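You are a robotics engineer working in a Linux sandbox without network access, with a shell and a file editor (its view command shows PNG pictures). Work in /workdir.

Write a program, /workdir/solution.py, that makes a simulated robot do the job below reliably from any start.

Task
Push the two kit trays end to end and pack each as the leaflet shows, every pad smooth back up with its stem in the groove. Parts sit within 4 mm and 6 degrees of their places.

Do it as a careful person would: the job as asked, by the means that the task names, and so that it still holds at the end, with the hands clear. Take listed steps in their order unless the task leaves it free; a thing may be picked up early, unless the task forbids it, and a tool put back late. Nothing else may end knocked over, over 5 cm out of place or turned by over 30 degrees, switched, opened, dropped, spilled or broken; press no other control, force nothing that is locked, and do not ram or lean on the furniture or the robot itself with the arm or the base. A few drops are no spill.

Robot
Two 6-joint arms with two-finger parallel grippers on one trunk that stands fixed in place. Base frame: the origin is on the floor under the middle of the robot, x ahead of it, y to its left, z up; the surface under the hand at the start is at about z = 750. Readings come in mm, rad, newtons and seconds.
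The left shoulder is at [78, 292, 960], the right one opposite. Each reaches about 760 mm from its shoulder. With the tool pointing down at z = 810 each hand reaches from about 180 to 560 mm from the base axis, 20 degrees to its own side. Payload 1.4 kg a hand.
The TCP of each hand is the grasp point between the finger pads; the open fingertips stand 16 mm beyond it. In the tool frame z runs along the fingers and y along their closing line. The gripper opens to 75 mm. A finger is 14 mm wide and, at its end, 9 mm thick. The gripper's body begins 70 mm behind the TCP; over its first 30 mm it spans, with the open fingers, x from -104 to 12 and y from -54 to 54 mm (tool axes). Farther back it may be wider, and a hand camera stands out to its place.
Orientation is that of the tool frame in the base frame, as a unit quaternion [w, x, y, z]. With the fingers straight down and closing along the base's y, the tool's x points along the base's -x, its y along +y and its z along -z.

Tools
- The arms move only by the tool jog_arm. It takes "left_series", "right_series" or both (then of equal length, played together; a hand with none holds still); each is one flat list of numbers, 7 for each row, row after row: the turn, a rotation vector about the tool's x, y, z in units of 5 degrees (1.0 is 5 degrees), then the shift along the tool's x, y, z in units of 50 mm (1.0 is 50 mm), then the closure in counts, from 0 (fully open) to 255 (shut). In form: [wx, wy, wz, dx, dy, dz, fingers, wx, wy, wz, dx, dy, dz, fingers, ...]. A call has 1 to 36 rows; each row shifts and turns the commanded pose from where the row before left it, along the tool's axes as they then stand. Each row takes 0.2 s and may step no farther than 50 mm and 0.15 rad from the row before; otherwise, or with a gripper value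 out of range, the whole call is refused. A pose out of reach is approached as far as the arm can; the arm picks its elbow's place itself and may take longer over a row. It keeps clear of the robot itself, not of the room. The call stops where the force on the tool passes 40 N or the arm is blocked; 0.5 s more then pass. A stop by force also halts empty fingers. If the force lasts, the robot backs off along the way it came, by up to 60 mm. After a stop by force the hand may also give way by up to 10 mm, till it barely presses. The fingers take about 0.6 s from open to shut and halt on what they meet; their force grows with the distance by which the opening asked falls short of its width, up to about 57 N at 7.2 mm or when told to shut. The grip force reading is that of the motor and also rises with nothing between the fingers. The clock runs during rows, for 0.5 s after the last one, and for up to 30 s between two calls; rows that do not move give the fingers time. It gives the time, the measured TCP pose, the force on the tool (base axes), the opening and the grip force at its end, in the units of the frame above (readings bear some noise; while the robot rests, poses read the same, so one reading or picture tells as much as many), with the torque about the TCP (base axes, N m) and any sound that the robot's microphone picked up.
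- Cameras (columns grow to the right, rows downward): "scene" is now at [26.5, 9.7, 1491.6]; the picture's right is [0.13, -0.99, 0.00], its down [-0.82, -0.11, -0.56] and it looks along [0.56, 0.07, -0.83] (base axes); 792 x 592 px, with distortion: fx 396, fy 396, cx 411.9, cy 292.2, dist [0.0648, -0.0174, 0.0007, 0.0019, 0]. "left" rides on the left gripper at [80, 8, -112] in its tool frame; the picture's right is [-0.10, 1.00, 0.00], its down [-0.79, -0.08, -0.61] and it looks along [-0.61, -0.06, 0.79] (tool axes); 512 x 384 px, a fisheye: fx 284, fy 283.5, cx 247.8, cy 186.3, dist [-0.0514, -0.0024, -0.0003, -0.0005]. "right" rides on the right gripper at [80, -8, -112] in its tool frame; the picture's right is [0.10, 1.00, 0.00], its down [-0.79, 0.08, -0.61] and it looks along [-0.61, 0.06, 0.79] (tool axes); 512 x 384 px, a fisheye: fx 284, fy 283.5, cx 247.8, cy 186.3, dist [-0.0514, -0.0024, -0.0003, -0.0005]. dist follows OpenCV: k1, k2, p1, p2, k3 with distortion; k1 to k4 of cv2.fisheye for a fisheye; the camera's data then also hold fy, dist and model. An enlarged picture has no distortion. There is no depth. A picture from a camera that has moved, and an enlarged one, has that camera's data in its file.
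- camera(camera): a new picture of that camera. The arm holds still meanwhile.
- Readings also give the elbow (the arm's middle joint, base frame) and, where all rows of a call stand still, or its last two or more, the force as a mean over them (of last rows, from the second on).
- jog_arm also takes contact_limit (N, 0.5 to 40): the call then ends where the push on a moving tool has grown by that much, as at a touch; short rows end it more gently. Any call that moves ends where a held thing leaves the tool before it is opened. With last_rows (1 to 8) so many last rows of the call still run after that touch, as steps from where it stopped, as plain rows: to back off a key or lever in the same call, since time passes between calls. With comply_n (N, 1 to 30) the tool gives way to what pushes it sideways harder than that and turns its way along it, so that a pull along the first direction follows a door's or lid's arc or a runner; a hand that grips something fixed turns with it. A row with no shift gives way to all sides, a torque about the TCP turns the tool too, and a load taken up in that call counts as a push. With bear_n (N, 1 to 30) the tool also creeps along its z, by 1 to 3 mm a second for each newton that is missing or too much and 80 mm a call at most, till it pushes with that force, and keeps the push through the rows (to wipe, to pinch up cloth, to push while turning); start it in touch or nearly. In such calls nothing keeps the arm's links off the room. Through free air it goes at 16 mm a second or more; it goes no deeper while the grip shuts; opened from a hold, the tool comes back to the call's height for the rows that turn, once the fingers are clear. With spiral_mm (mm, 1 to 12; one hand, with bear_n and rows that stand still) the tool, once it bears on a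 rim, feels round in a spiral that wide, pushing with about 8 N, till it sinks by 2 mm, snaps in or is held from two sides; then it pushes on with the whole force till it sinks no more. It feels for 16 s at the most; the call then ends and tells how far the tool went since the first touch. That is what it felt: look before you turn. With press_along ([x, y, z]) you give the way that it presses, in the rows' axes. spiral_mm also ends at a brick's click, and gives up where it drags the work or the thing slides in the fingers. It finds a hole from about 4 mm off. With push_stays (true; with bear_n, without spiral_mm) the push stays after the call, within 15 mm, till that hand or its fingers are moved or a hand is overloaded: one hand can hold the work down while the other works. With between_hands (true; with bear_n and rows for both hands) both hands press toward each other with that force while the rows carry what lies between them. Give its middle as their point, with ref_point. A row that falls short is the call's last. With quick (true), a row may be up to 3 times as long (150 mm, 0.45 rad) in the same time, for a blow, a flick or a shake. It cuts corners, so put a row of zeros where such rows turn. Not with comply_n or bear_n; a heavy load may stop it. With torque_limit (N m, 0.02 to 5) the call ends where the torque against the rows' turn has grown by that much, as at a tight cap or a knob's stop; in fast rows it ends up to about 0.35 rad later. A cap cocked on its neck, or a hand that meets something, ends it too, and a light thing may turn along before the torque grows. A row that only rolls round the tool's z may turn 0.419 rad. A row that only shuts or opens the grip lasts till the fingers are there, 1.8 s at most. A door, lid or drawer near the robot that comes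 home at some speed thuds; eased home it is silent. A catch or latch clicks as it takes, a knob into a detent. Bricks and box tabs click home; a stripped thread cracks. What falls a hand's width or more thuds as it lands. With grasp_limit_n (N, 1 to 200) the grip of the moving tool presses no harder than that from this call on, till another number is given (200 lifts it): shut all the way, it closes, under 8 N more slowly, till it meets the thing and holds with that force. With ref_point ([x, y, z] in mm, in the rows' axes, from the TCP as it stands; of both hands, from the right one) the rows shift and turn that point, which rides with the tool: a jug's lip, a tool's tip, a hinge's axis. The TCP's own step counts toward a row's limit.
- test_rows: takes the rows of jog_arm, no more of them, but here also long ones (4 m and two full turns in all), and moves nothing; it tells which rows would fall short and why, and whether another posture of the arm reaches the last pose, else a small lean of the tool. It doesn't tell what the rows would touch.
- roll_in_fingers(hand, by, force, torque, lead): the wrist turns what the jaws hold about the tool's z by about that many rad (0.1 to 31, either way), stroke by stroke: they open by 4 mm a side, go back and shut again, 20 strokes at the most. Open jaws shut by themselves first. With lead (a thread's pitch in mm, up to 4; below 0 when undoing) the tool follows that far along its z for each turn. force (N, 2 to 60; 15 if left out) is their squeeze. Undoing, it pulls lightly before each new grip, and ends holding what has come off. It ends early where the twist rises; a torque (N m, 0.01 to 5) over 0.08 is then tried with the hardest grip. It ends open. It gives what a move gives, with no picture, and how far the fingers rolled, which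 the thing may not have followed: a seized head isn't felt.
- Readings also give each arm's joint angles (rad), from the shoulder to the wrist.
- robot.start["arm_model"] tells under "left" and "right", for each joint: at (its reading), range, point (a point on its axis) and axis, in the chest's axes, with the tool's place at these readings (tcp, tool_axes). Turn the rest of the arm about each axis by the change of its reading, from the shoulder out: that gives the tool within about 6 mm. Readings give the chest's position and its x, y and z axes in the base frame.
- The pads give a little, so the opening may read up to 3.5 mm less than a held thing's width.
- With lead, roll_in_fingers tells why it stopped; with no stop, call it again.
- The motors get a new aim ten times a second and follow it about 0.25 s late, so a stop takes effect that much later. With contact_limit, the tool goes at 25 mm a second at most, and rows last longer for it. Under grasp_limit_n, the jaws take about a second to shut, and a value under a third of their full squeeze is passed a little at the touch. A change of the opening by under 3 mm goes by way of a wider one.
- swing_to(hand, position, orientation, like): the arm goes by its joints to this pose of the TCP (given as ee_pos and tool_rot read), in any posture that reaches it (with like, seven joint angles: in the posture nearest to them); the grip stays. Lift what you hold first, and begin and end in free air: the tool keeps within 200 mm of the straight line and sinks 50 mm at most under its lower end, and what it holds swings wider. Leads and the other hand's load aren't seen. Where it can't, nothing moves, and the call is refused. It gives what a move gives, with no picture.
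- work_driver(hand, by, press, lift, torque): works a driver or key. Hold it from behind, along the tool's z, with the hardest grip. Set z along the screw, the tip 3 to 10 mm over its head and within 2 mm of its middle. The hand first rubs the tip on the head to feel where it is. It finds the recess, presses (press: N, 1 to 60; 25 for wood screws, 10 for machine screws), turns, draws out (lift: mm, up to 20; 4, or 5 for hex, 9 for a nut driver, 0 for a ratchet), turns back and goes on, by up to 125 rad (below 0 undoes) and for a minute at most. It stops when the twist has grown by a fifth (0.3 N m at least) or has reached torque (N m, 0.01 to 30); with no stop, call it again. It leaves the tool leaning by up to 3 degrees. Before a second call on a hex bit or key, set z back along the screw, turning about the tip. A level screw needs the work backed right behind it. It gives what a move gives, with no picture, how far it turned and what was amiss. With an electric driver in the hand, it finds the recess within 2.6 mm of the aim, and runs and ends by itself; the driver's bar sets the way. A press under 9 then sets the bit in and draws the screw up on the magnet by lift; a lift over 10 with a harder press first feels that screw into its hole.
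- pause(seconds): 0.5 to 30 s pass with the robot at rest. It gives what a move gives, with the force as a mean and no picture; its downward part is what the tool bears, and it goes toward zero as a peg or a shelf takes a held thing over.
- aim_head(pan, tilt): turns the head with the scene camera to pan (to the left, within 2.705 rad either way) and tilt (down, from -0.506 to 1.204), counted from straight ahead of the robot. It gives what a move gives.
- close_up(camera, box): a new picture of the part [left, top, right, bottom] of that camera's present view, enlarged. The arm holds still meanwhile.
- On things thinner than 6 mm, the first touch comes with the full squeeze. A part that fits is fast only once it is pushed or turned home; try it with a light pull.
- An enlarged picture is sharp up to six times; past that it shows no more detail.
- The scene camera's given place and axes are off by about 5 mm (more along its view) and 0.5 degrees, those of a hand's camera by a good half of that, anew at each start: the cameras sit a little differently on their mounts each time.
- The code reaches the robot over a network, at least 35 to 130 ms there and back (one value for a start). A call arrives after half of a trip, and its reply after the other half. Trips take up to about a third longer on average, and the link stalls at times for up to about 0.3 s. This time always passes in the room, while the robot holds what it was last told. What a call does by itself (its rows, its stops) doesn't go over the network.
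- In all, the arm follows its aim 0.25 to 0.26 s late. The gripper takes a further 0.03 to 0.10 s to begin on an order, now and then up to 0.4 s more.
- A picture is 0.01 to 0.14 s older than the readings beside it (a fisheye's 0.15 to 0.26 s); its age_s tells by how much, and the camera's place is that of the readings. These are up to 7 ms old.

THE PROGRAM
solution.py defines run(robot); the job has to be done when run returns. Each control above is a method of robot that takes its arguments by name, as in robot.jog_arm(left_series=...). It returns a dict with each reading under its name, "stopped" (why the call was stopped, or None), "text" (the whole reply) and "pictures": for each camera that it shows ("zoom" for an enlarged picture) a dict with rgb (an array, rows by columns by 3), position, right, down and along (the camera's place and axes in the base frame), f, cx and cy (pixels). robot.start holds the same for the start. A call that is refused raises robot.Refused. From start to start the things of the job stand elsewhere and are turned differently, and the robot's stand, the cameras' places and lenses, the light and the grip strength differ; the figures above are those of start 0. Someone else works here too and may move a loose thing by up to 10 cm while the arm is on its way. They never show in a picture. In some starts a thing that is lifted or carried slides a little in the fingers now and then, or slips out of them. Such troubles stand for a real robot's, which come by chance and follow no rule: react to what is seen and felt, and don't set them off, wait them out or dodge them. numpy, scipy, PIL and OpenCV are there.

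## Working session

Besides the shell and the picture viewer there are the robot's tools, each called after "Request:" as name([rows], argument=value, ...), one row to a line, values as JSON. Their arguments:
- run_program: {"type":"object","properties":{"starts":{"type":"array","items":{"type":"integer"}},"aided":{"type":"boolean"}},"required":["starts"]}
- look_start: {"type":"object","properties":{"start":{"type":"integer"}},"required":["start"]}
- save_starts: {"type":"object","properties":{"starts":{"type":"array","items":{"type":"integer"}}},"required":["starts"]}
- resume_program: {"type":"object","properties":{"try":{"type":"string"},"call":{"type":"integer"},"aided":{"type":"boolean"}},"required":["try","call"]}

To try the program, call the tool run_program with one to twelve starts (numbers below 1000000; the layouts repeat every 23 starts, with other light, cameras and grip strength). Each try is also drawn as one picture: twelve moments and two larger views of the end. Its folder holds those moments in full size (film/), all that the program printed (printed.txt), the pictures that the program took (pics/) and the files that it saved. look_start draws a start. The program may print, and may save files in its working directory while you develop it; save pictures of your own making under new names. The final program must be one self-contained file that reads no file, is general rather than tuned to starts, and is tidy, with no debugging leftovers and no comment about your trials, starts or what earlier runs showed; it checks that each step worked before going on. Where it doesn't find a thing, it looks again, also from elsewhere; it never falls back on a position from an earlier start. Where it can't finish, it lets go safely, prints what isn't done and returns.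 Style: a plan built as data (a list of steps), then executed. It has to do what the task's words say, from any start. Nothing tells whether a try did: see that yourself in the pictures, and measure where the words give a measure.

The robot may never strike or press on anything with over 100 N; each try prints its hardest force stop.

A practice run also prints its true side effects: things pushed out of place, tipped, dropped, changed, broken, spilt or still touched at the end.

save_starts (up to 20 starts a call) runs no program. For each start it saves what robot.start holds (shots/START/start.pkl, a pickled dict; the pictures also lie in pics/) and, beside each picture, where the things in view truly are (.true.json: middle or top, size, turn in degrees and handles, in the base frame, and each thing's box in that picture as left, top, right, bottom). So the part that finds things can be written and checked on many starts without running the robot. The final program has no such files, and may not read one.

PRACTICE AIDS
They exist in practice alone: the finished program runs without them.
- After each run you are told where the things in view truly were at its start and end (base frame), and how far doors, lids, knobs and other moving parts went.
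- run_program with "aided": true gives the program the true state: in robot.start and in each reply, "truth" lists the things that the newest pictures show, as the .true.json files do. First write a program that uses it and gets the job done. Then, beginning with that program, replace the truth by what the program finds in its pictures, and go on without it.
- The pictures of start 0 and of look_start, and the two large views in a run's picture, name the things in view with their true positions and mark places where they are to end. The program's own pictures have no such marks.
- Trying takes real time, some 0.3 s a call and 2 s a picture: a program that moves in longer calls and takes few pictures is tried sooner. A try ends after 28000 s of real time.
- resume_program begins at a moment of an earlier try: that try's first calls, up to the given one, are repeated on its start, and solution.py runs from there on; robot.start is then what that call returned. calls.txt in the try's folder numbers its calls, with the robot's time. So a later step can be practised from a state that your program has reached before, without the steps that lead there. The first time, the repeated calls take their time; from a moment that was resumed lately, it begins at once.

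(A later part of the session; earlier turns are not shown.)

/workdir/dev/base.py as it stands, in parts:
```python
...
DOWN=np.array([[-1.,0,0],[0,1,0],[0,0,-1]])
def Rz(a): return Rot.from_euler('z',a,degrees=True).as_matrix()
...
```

```bash
cd /workdir/runs/004_start0; ls . pics film; head -60 printed.txt | cut -c1-400; cat calls.txt | cut -c1-200
```

```text
.:
calls.txt
film
film.png
pics
printed.txt
solution.py

film:
00_0s.png
01_0s.png
02_0s.png
03_5s.png
04_5s.png
05_5s.png
06_5s.png
07_5s.png
08_5s.png
09_6s.png
10_6s.png
11_6s.png

pics:
000_left.json
000_left.png
000_right.json
000_right.png
000_scene.json
000_scene.png
003_scene.json
003_scene.png
004_zoom.json
004_zoom.png
005_zoom.json
005_zoom.png
006_zoom.json
006_zoom.png
007_zoom.json
007_zoom.png
008_zoom.json
008_zoom.png
009_zoom.json
009_zoom.png
010_zoom.json
010_zoom.png
011_zoom.json
011_zoom.png
012_zoom.json
012_zoom.png
013_zoom.json
013_zoom.png
014_zoom.json
014_zoom.png
015_zoom.json
015_zoom.png
016_zoom.json
016_zoom.png
time_s: 2.2
left_ee_pos: [195.6, 519.6, 1018.4]
left_tool_rot: [-0.007, 0.001, 1.0, 0.001]
left_force: [-1.6, -4.1, -3.3]
left_ft_torque: [0.02, -0.02, 0.08]
left_finger_gap: 74.8
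left_grasp_force: 0.1
left_joint angles: [-0.878, 0.059, 0.0, 1.614, 1.477, 1.581, -0.88]
left_elbow: [83.0, 328.5, 1226.5]
right_ee_pos: [397.8, -300.8, 885.4]
right_tool_rot: [0.004, 0.0, 1.0, 0.004]
right_force: [-0.2, -0.2, -0.1]
right_ft_torque: [-0.02, -0.05, -0.01]
right_finger_gap: 75.1
right_grasp_force: 0.0
right_joint angles: [-0.005, 0.461, 0.0, 1.632, 1.04, 1.562, -0.007]
right_elbow: [200.3, -301.2, 1197.3]
left joints allow a turn about the tool's z of: [1.047, -3.142]
chest position: [0.0, -0.1, 960.1]
chest axes: [[1.0, 0.0, 0.0], [0.0, 1.0, 0.0], [0.0, 0.0, 1.0]]
head pan, tilt: [0.133, 0.976]
dict_keys(['stopped', 'text', 'time_s', 'left_ee_pos', 'left_tool_rot', 'left_force', 'left_ft_torque', 'left_finger_gap', 'left_grasp_force', 'left_joint angles', 'left_elbow', 'right_ee_pos', 'right_tool_rot', 'right_force', 'right_ft_torque', 'right_finger_gap', 'right_grasp_force', 'right_joint angles', 'right_elbow', "left joints allow a turn about the tool's z of", 'chest position', 'chest a
time_s: 4.5
left_ee_pos: [196.1, 520.4, 1019.1]
left_tool_rot: [-0.004, 0.001, 1.0, 0.002]
left_force: [-0.6, -2.5, -1.5]
left_ft_torque: [0.03, 0.04, 0.06]
left_finger_gap: 74.8
left_grasp_force: 0.1
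left_joint angles: [-0.881, 0.059, 0.0, 1.611, 1.475, 1.58, -0.883]
left_elbow: [83.0, 328.5, 1226.5]
right_ee_pos: [201.8, -517.0, 1014.8]
right_tool_rot: [-0.003, 0.001, 1.0, 0.001]
right_force: [-1.2, 2.0, -3.5]
right_ft_torque: [-0.03, 0.02, -0.04]
right_finger_gap: 75.1
right_grasp_force: 0.0
right_joint angles: [-0.86, 0.063, 0.0, 1.623, 1.461, 1.574, -0.859]
right_elbow: [81.4, -329.2, 1222.9]
right joints allow a turn about the tool's z of: [3.142, -1.047]
chest position: [0.0, -0.1, 960.1]
chest axes: [[1.0, 0.0, 0.0], [0.0, 1.0, 0.0], [0.0, 0.0, 1.0]]
head pan, tilt: [0.133, 0.976]
taken
3.11 times; it has an f, cx and cy of its own {'position': array([  26.5,    9.7, 1491.6]), 'right': array([ 0.1317, -0.9913,  0.    ]), 'down': array([-0.8207, -0.109 , -0.5609]), 'along': array([ 0.556 ,  0.0739, -0.8279]), 'f': 1230.9, 'cx': 326.2, 'cy': 840.3, 'age_s': 0.097, 'rgb': (588, 792, 3)}
6.16 times; it has an f, cx and cy of its own {'position': array([  26.5,    9.7, 1491.6]), 'right': array([ 0.1317, -0.9913,  0.    ]), 'down': array([-0.8207, -0.109 , -0.5609]), 'along': array([ 0.556 ,  0.0739, -0.8279]), 'f': 2437.5, 'cx': 572.3, 'cy': 1523.3, 'age_s': 0.07, 'rgb': (588, 792, 3)}
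6.18 times; it has an f, cx and cy of its own {'position': array([  26.5,    9.7, 1491.6]), 'right': array([ 0.1317, -0.9913,  0.    ]), 'down': array([-0.8207, -0.109 , -0.5609]), 'along': array([ 0.556 ,  0.0739, -0.8279]), 'f': 2448.2, 'cx': 73.6, 'cy': 1527.0, 'age_s': 0.076, 'rgb': (588, 792, 3)}
6.16 times; it has an f, cx and cy of its own {'position': array([  26.5,    9.7, 1491.6]), 'right': array([ 0.1317, -0.9913,  0.    ]), 'down': array([-0.8207, -0.109 , -0.5609]), 'along': array([ 0.556 ,  0.0739, -0.8279]), 'f': 2439.1, 'cx': -75.7, 'cy': 1491.8, 'age_s': 0.073, 'rgb': (588, 792, 3)}
6.12 times; it has an f, cx and cy of its own {'position': array([  26.5,    9.7, 1491.6]), 'right': array([ 0.1317, -0.9913,  0.    ]), 'down': array([-0.8207, -0.109 , -0.5609]), 'along': array([ 0.556 ,  0.0739, -0.8279]), 'f': 2425.4, 'cx': 571.9, 'cy': 1221.4, 'age_s': 0.093, 'rgb': (588, 792, 3)}
6.11 times; it has an f, cx and cy of its own {'position': array([  26.5,    9.7, 1491.6]), 'right': array([ 0.1317, -0.9913,  0.    ]), 'down': array([-0.8207, -0.109 , -0.5609]), 'along': array([ 0.556 ,  0.0739, -0.8279]), 'f': 2418.8, 'cx': 75.7, 'cy': 1217.6, 'age_s': 0.089, 'rgb': (588, 792, 3)}
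6.09 times; it has an f, cx and cy of its own {'position': array([  26.5,    9.7, 1491.6]), 'right': array([ 0.1317, -0.9913,  0.    ]), 'down': array([-0.8207, -0.109 , -0.5609]), 'along': array([ 0.556 ,  0.0739, -0.8279]), 'f': 2410.8, 'cx': 571.1, 'cy': 1037.3, 'age_s': 0.096, 'rgb': (588, 792, 3)}
6.07 times; it has an f, cx and cy of its own {'position': array([  26.5,    9.7, 1491.6]), 'right': array([ 0.1317, -0.9913,  0.    ]), 'down': array([-0.8207, -0.109 , -0.5609]), 'along': array([ 0.556 ,  0.0739, -0.8279]), 'f': 2402.8, 'cx': 77.1, 'cy': 1033.9, 'age_s': 0.093, 'rgb': (588, 792, 3)}
4.91 times; it has an f, cx and cy of its own {'position': array([  26.5,    9.7, 1491.6]), 'right': array([ 0.1317, -0.9913,  0.    ]), 'down': array([-0.8207, -0.109 , -0.5609]), 'along': array([ 0.556 ,  0.0739, -0.8279]), 'f': 1943.8, 'cx': 818.9, 'cy': 182.4, 'age_s': 0.099, 'rgb': (588, 792, 3)}
4.91 times; it has an f, cx and cy of its own {'position': array([  26.5,    9.7, 1491.6]), 'right': array([ 0.1317, -0.9913,  0.    ]), 'down': array([-0.8207, -0.109 , -0.5609]), 'along': array([ 0.556 ,  0.0739, -0.8279]), 'f': 1943.8, 'cx': -6.8, 'cy': 182.4, 'age_s': 0.086, 'rgb': (588, 792, 3)}
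4.21 times; it has an f, cx and cy of its own {'position': array([  26.5,    9.7, 1491.6]), 'right': array([ 0.1317, -0.9913,  0.    ]), 'down': array([-0.8207, -0.109 , -0.5609]), 'along': array([ 0.556 ,  0.0739, -0.8279]), 'f': 1668.5, 'cx': 1068.6, 'cy': 324.0, 'age_s': 0.092, 'rgb': (588, 792, 3)}
3.62 times; it has an f, cx and cy of its own {'position': array([  26.5,    9.7, 1491.6]), 'right': array([ 0.1317, -0.9913,  0.    ]), 'down': array([-0.8207, -0.109 , -0.5609]), 'along': array([ 0.556 ,  0.0739, -0.8279]), 'f': 1432.9, 'cx': 349.8, 'cy': 482.0, 'age_s': 0.099, 'rgb': (588, 792, 3)}
3.97 times; it has an f, cx and cy of its own {'position': array([  26.5,    9.7, 1491.6]), 'right': array([ 0.1317, -0.9913,  0.    ]), 'down': array([-0.8207, -0.109 , -0.5609]), 'along': array([ 0.556 ,  0.0739, -0.8279]), 'f': 1570.3, 'cx': -409.0, 'cy': 165.7, 'age_s': 0.095, 'rgb': (588, 792, 3)}
1 2.2 s jog_arm
2 4.5 s jog_arm
3 4.6 s camera
4 4.7 s close_up
5 4.8 s close_up
6 5.0 s close_up
7 5.1 s close_up
8 5.2 s close_up
9 5.4 s close_up
10 5.5 s close_up
11 5.6 s close_up
12 5.8 s close_up
13 5.9 s close_up
14 6.0 s close_up
15 6.2 s close_up
16 6.3 s close_up
```

View /workdir/runs/004_start0/pics/004_zoom.png

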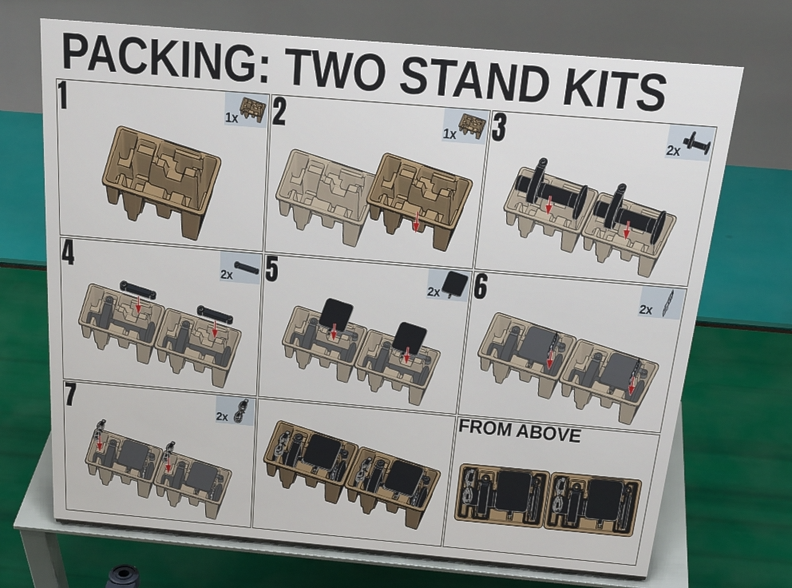

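View /workdir/runs/004_start0/pics/005_zoom.png

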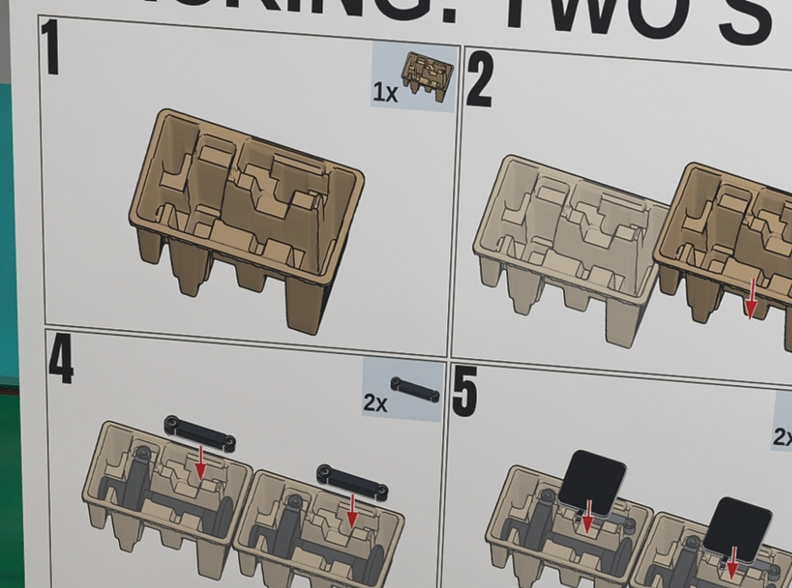

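View /workdir/runs/004_start0/pics/007_zoom.png

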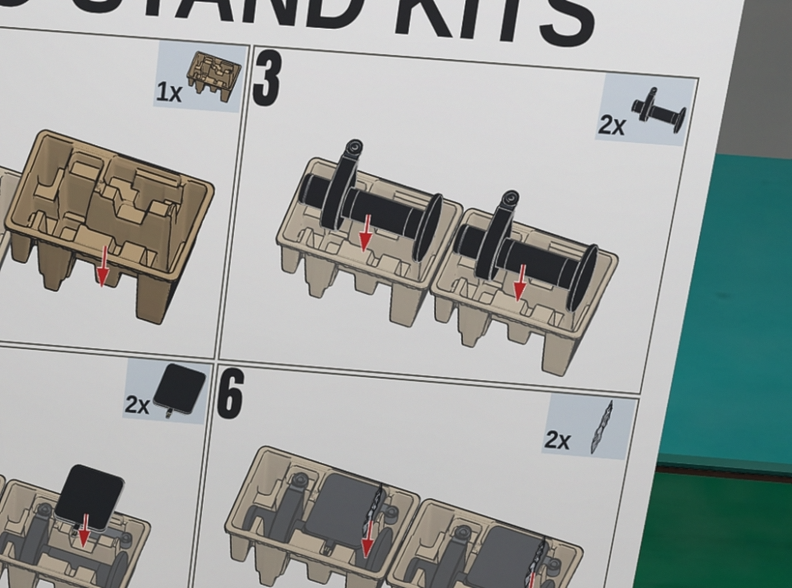

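View /workdir/runs/004_start0/pics/010_zoom.png

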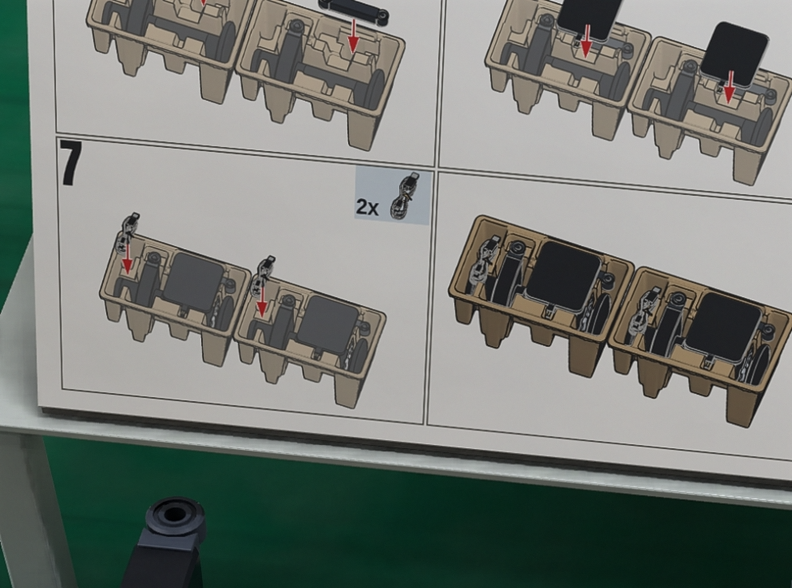

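View /workdir/runs/004_start0/pics/011_zoom.png

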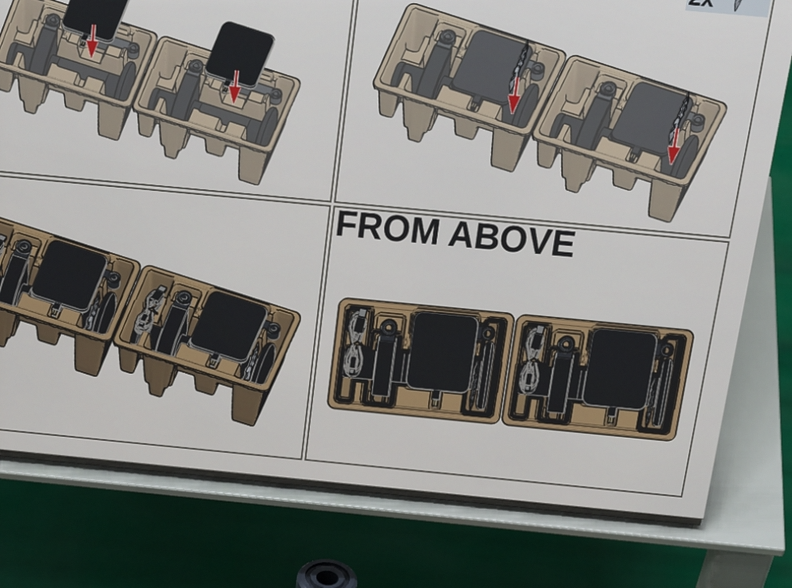

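View /workdir/runs/004_start0/film.png

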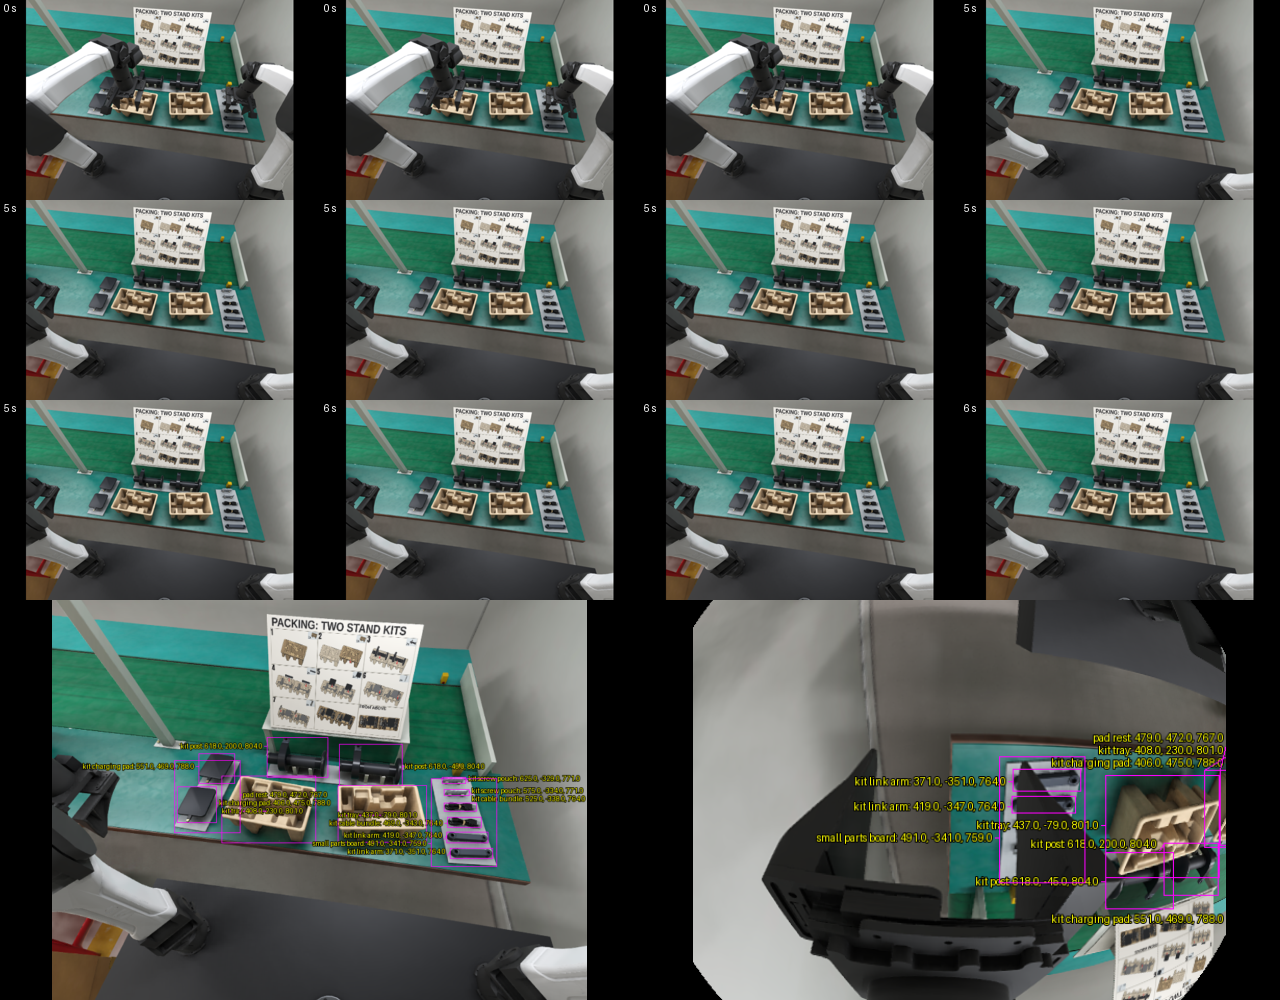

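View /workdir/runs/004_start0/pics/012_zoom.png

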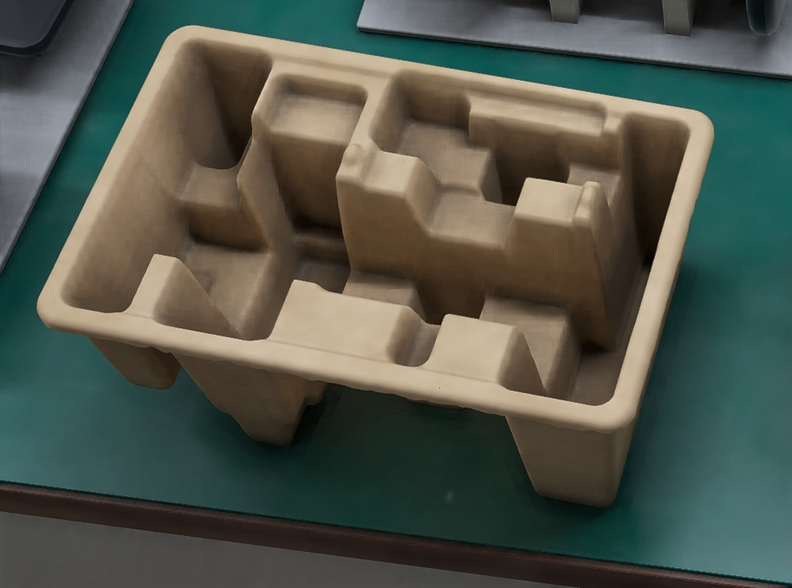

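View /workdir/runs/004_start0/pics/013_zoom.png

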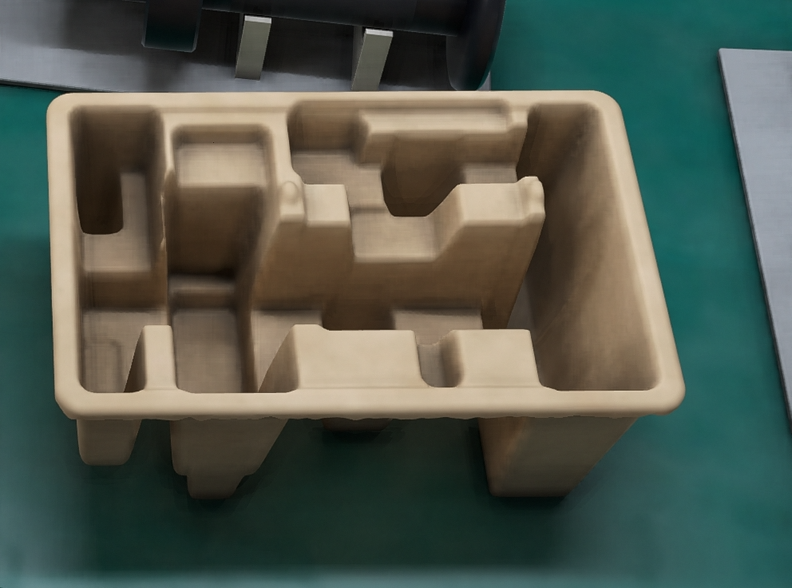

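View /workdir/runs/004_start0/pics/014_zoom.png

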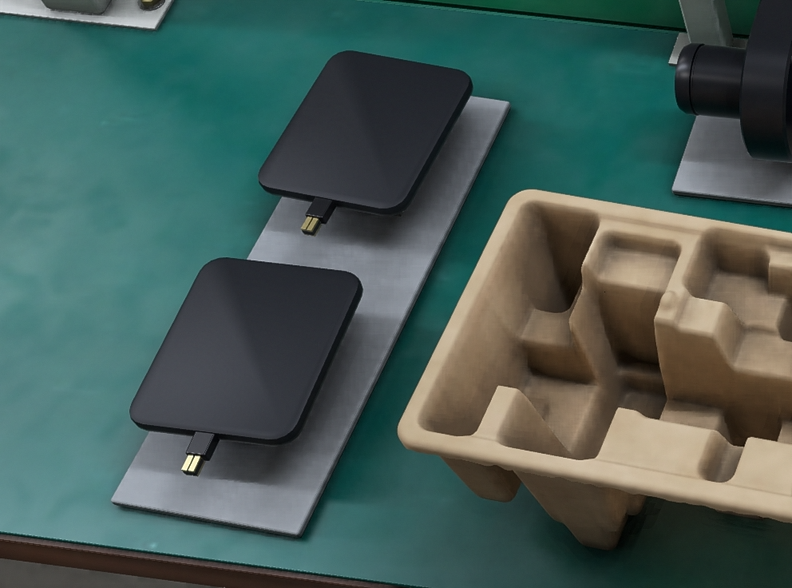

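View /workdir/runs/004_start0/pics/015_zoom.png

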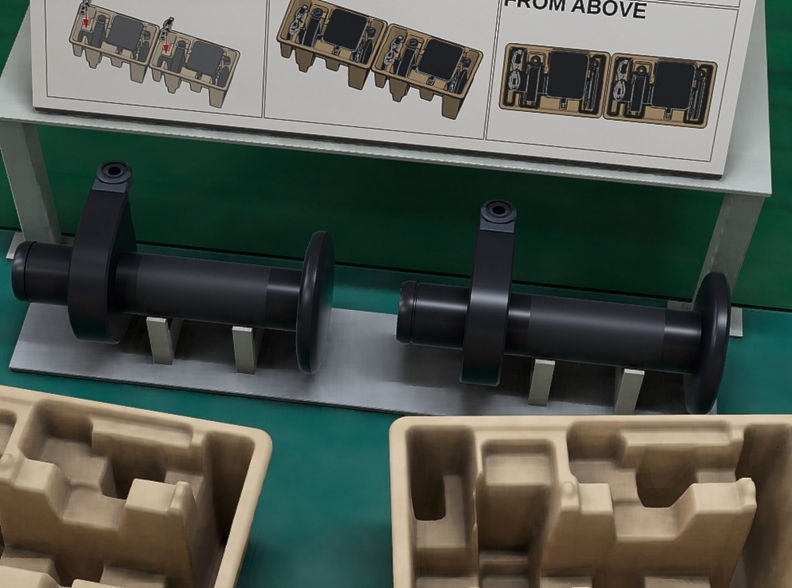

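View /workdir/runs/004_start0/pics/016_zoom.png

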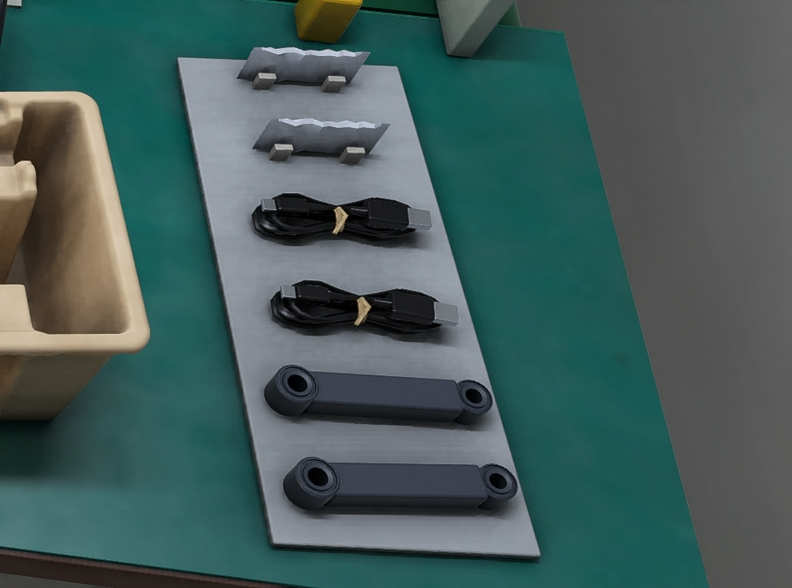

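```bash
cd /workdir; cat > dev/cam.py <<'EOF'
import numpy as np, cv2, json, pickle
def load(path):
    j=json.load(open(path+'.json')); j={k:(np.array(v) if isinstance(v,list) else v) for k,v in j.items()}
    j['rgb']=cv2.imread(path+'.png')[:,:,::-1].copy(); return j
def axes(p):
    A=np.array([p['right'],p['down'],p['along']],float).T
    u,_,vt=np.linalg.svd(A); return u@vt
def pix(p,C):
    C=np.atleast_2d(C); x=C[:,0]/C[:,2]; y=C[:,1]/C[:,2]
    m=p.get('model'); fy=p.get('fy',p['f'])
    if m=='fisheye':
        r=np.hypot(C[:,0],C[:,1])+1e-12; t=np.arctan2(r,C[:,2]); k=p['dist']
        td=t*(1+k[0]*t**2+k[1]*t**4+k[2]*t**6+k[3]*t**8); x=C[:,0]/r*td; y=C[:,1]/r*td
    elif m=='radial':
        k1,k2,p1,p2,k3=p['dist']; r2=x*x+y*y; g=1+k1*r2+k2*r2**2+k3*r2**3
        x,y=x*g+2*p1*x*y+p2*(r2+2*x*x), y*g+p1*(r2+2*y*y)+2*p2*x*y
    return np.c_[p['f']*x+p['cx'],fy*y+p['cy']]
def proj(p,P): return pix(p,(np.atleast_2d(P)-p['position'])@axes(p))
def raysc(p,uv):
    uv=np.atleast_2d(uv).astype(float); m=p.get('model'); fy=p.get('fy',p['f'])
    K=np.array([[p['f'],0,p['cx']],[0,fy,p['cy']],[0,0,1.]])
    if m=='fisheye': xy=cv2.fisheye.undistortPoints(uv[:,None],K,np.array(p['dist'],float))[:,0]
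    elif m=='radial': xy=cv2.undistortPoints(uv[:,None],K,np.array(p['dist'],float))[:,0]
    else: xy=(uv-[p['cx'],p['cy']])/[p['f'],fy]
    d=np.c_[xy,np.ones(len(xy))]; return d/np.linalg.norm(d,axis=1)[:,None]
def rays(p,uv): return raysc(p,uv)@axes(p).T
def onz(p,uv,z):
    d=rays(p,uv); return p['position']+d*((z-p['position'][2])/d[:,2])[:,None]
def tile(ims,cols):
    h=max(i.shape[0] for i in ims); w=max(i.shape[1] for i in ims)
    rows=(len(ims)+cols-1)//cols; o=np.zeros((rows*h,cols*w,3),np.uint8)
    for k,i in enumerate(ims): o[k//cols*h:k//cols*h+i.shape[0],k%cols*w:k%cols*w+i.shape[1]]=i
    return o
def save(n,rgb): cv2.imwrite(n,np.ascontiguousarray(rgb[:,:,::-1]))
EOF
mkdir -p v; python3 -c "
import sys; sys.path.insert(0,'dev')
from cam import *
ims=[]
for s in range(23):
    d=pickle.load(open(f'shots/{s}/start.pkl','rb')); p=d['pictures']['scene']
    t=json.load(open(f'shots/{s}/pics/000_scene.true.json'))['things']
    post=[x['centre'] for x in t if x['name']=='kit post']; c=np.mean(post,0)
    print(s,set((x['name'],x['tilt'],tuple(x['size'])) for x in t)-set((x['name'],x['tilt'],tuple(x['size'])) for x in json.load(open(f'shots/0/pics/000_scene.true.json'))['things']))
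    X,Y=np.meshgrid(np.arange(c[0]+130,c[0]-370,-2.4),np.arange(c[1]+550,c[1]-600,-2.4),indexing='ij')
    uv=proj(p,np.c_[X.ravel(),Y.ravel(),np.full(X.size,780)]).astype('f4').reshape(*X.shape,2)
    im=cv2.remap(p['rgb'],uv[...,0],uv[...,1],cv2.INTER_LINEAR); cv2.putText(im,str(s),(5,20),0,.7,(255,255,0),2); ims.append(im)
save('v/a.png',tile(ims[:12],3)); save('v/b.png',tile(ims[12:],3))
"
```

```text
0 set()
1 set()
2 set()
3 set()
4 set()
5 {('leaflet', 0, (420.0, 193.0, 265.0))}
6 set()
7 {('leaflet', 0, (420.0, 193.0, 265.0))}
8 set()
9 {('leaflet', 0, (420.0, 193.0, 265.0))}
10 set()
11 set()
12 {('leaflet', 0, (420.0, 193.0, 265.0))}
13 set()
14 {('leaflet', 0, (420.0, 193.0, 265.0))}
15 {('leaflet', 0, (420.0, 193.0, 265.0))}
16 set()
17 set()
18 set()
19 set()
20 {('leaflet', 0, (420.0, 193.0, 265.0))}
21 set()
22 set()
```

View /workdir/v/a.png

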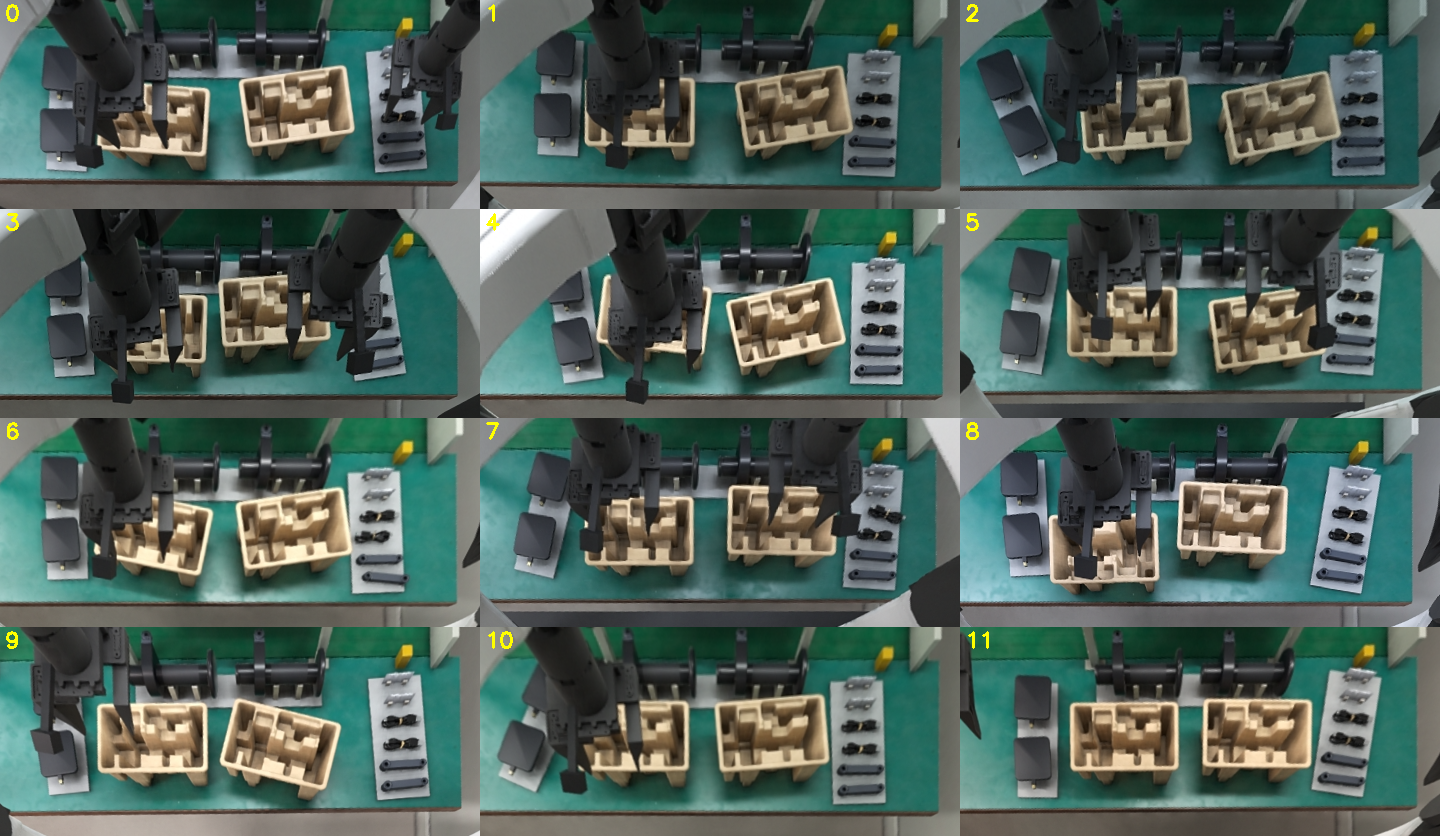

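View /workdir/v/b.png

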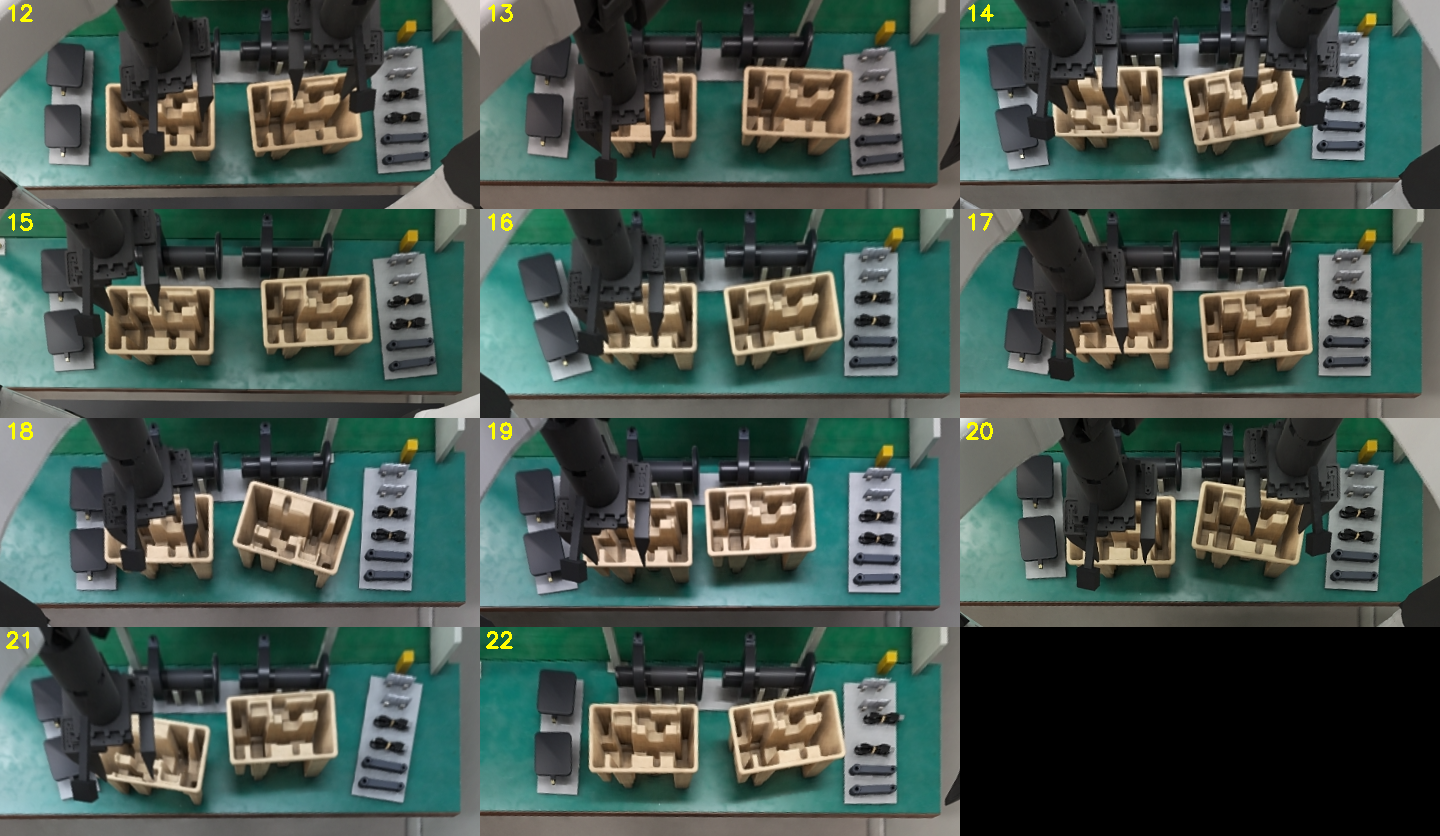

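```bash
cd /workdir; cat > dev/kin.py <<'EOF'
import numpy as np, math
from scipy.spatial.transform import Rotation as Rot
def rodr(a,t):
    K=np.array([[0,-a[2],a[1]],[a[2],0,-a[0]],[-a[1],a[0],0]]); return np.eye(3)+math.sin(t)*K+(1-math.cos(t))*K@K
class Kin:
    J=[0,1,3,4,5,6]
    def __init__(s,start,side):
        m=start['arm_model'][side]; J=s.J
        s.at=np.array(m['at'])[J]; s.rng=np.array(m['range'])[J]
        s.pt=np.array(m['point'])[J]+start['chest position']; s.ax=np.array(m['axis'])[J]; s.ax/=np.linalg.norm(s.ax,axis=1)[:,None]
        s.tcp=np.array(m['tcp'])+start['chest position']; u,_,vt=np.linalg.svd(np.array(m['tool_axes']).T); s.R=u@vt
    def fk(s,q,full=False):
        R=np.eye(3);t=np.zeros(3);P=[];A=[]
        for i in range(6):
            P.append(R@s.pt[i]+t);A.append(R@s.ax[i])
            Q=rodr(s.ax[i],q[i]-s.at[i]); t=t+R@(s.pt[i]-Q@s.pt[i]); R=R@Q
        return (R@s.tcp+t,R@s.R,np.array(P),np.array(A)) if full else (R@s.tcp+t,R@s.R)
    def ik(s,p,R,q=None,margin=0.03):
        q=s.at.copy() if q is None else np.array(q,float)
        for it in range(80):
            pp,RR,P,A=s.fk(q,True)
            e=np.r_[p-pp,200*Rot.from_matrix(R@RR.T).as_rotvec()]
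            if np.linalg.norm(e)<0.05: break
            Jm=np.r_[np.cross(A,pp-P).T,200*A.T]
            d=np.linalg.solve(Jm.T@Jm+30*np.eye(6),Jm.T@e); d*=min(1,0.4/np.abs(d).max())
            q=np.clip(q+d,s.rng[:,0]+margin,s.rng[:,1]-margin)
        return q,np.linalg.norm(e)
EOF
python3 -c "
import sys; sys.path.insert(0,'dev')
from kin import *; from base import *
np.set_printoptions(precision=3,suppress=True,linewidth=200)
d=pickle.load(open('shots/0/start.pkl','rb'))
for side,q,pp in (('left',[-0.878, 0.059, 1.614, 1.477, 1.581, -0.88],[195.6, 519.6, 1018.4]),('right',[-0.86, 0.063, 1.623, 1.461, 1.574, -0.859],[201.8, -517.0, 1014.8])):
    k=Kin(d,side); print(k.fk(q),pp)
for s in (0,1,2,3):
  d=pickle.load(open(f'shots/{s}/start.pkl','rb'))
  for side in ('left','right'):
    k=Kin(d,side); p,R,P,A=k.fk([0,0,np.pi/2,np.pi/2,np.pi/2,0],True); print(side,p,P.ravel())
print(R,A)
k=Kin(d,'right')
for z in (770,860,950):
 for psi in (0,90,-90,180):
  print('z',z,'psi',psi)
  for x in (650,600,550,500,450,400,350,300,250):
    print(x,''.join('#' if k.ik(np.array([x,y,z]),Rz(psi)@DOWN,[np.arctan2(y+300,x-60),.5,1.5,1,1.57,np.clip((np.arctan2(y+300,x-60)-np.radians(psi)+np.pi)%(2*np.pi)-np.pi,-2,2)])[1]<1 else '.' for y in range(300,-601,-25)))
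"
```

```text
(array([ 195.658,  519.145, 1018.64 ]), array([[-1.   ,  0.002, -0.013],
       [ 0.002,  1.   ,  0.   ],
       [ 0.013,  0.   , -1.   ]])) [195.6, 519.6, 1018.4]
(array([ 201.896, -516.834, 1014.993]), array([[-1.   ,  0.001, -0.006],
       [ 0.001,  1.   ,  0.002],
       [ 0.006,  0.002, -1.   ]])) [201.8, -517.0, 1014.8]
left [ 280.98   299.9   1043.807] [  60.     299.9    919.2     80.038  299.883  960.1     79.983  299.864 1224.139  324.993  299.89  1284.069  364.495  299.888 1210.1    325.01   299.916 1174.768]
right [ 280.968 -300.073 1043.812] [  60.    -300.1    919.2     80.    -300.095  960.1     80.04  -300.084 1224.136  325.036 -300.114 1284.099  364.496 -300.105 1210.108  325.034 -300.088 1174.795]
left [ 281.09   300.051 1043.722] [  60.1    300.     919.1     80.081  299.949  960.      80.102  299.963 1224.006  325.144  299.997 1284.003  364.563  299.978 1209.924  325.156  299.966 1174.702]
right [ 281.19  -300.01  1043.714] [  60.1   -300.     919.1     80.098 -299.991  960.      80.057 -299.999 1224.025  325.144 -300.012 1284.019  364.602 -299.968 1210.005  325.113 -300.069 1174.714]
left [ 280.97   299.868 1043.73 ] [  59.9    299.8    919.1     79.914  299.734  960.      79.834  299.792 1224.011  324.884  299.776 1283.95   364.426  299.786 1209.987  324.933  299.806 1174.647]
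right [ 280.832 -300.242 1043.75 ] [  59.9   -300.2    919.1     79.84  -300.186  960.      79.881 -300.17  1224.008  324.833 -300.207 1284.018  364.366 -300.179 1210.031  324.885 -300.181 1174.713]
left [ 281.005  299.977 1043.555] [  60.     300.     919.      80.047  299.957  959.9     79.981  299.995 1223.933  325.011  299.994 1283.892  364.487  300.001 1209.948  325.017  299.994 1174.59 ]
right [ 281.044 -299.988 1043.603] [  60.    -300.     919.      80.012 -299.935  959.9     80.052 -299.959 1223.915  325.    -299.942 1283.934  364.51  -299.985 1209.88   325.    -300.059 1174.629]
[[-1.  0.  0.]
 [ 0.  1. -0.]
 [-0. -0. -1.]] [[ 0.  0.  1.]
 [-0.  1.  0.]
 [-0.  1. -0.]
 [-0.  1. -0.]
 [-1.  0. -0.]
 [ 0. -0. -1.]]
z 770 psi 0
650 .....................................
600 .....................................
550 .......................###...........
500 ...............###################...
450 ............#########################
400 ..........###########################
350 ........#############################
300 ......###############################
250 .....################################
z 770 psi 90
650 .....................................
600 .....................................
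550 ..................#################..
500 ..............#####################..
450 ............######################...
400 ..........#######################....
350 ........########################.....
300 .......########################......
250 ......########################.......
z 770 psi -90
650 .....................................
600 .....................................
550 ..............#################......
500 ..............#####################..
450 ...............######################
400 ................#####################
350 .................####################
300 ..................###################
250 ...................##################
z 770 psi 180
650 .....................................
600 .....................................
550 .....................................
500 .....................................
450 .....................................
400 .....................................
350 .....................................
300 .....####............................
250 ....#########.......................#
z 860 psi 0
650 .....................................
600 .....................................
550 .....................................
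500 ..................#############......
450 .............#######################.
400 ...........##########################
350 .........############################
300 .......##############################
250 ......###############################
z 860 psi 90
650 .....................................
600 .....................................
550 ....................############.....
500 ................###################..
450 .............#####################...
400 ...........######################....
350 .........#######################.....
300 ........#######################......
250 .......#######################.......
z 860 psi -90
650 .....................................
600 .....................................
550 ................#############........
500 ..............###################....
450 ...............#####################.
400 ................#####################
350 .................####################
300 ..................###################
250 ...................##################
z 860 psi 180
650 .....................................
600 .....................................
550 .....................................
500 .....................................
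450 .....................................
400 .....................................
350 .....................................
300 .....####............................
250 .....########.......................#
z 950 psi 0
650 .....................................
600 .....................................
550 .....................................
500 .....................................
450 ...................###########.......
400 ...............###################...
350 ............#########################
300 ..........###########################
250 .........############################
z 950 psi 90
650 .....................................
600 .....................................
550 .....................................
500 .....................##########......
450 .................#################...
400 ..............###################....
350 ............####################.....
300 ...........####################......
250 ..........####################.......
z 950 psi -90
650 .....................................
600 .....................................
550 .....................................
500 ..................##########.........
450 ...............#################.....
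400 ................###################..
350 .................####################
300 ..................###################
250 ...................##################
z 950 psi 180
650 .....................................
600 .....................................
550 .....................................
500 .....................................
450 .....................................
400 .....................................
350 .....................................
300 ........#............................
250 .......######.......................#
```

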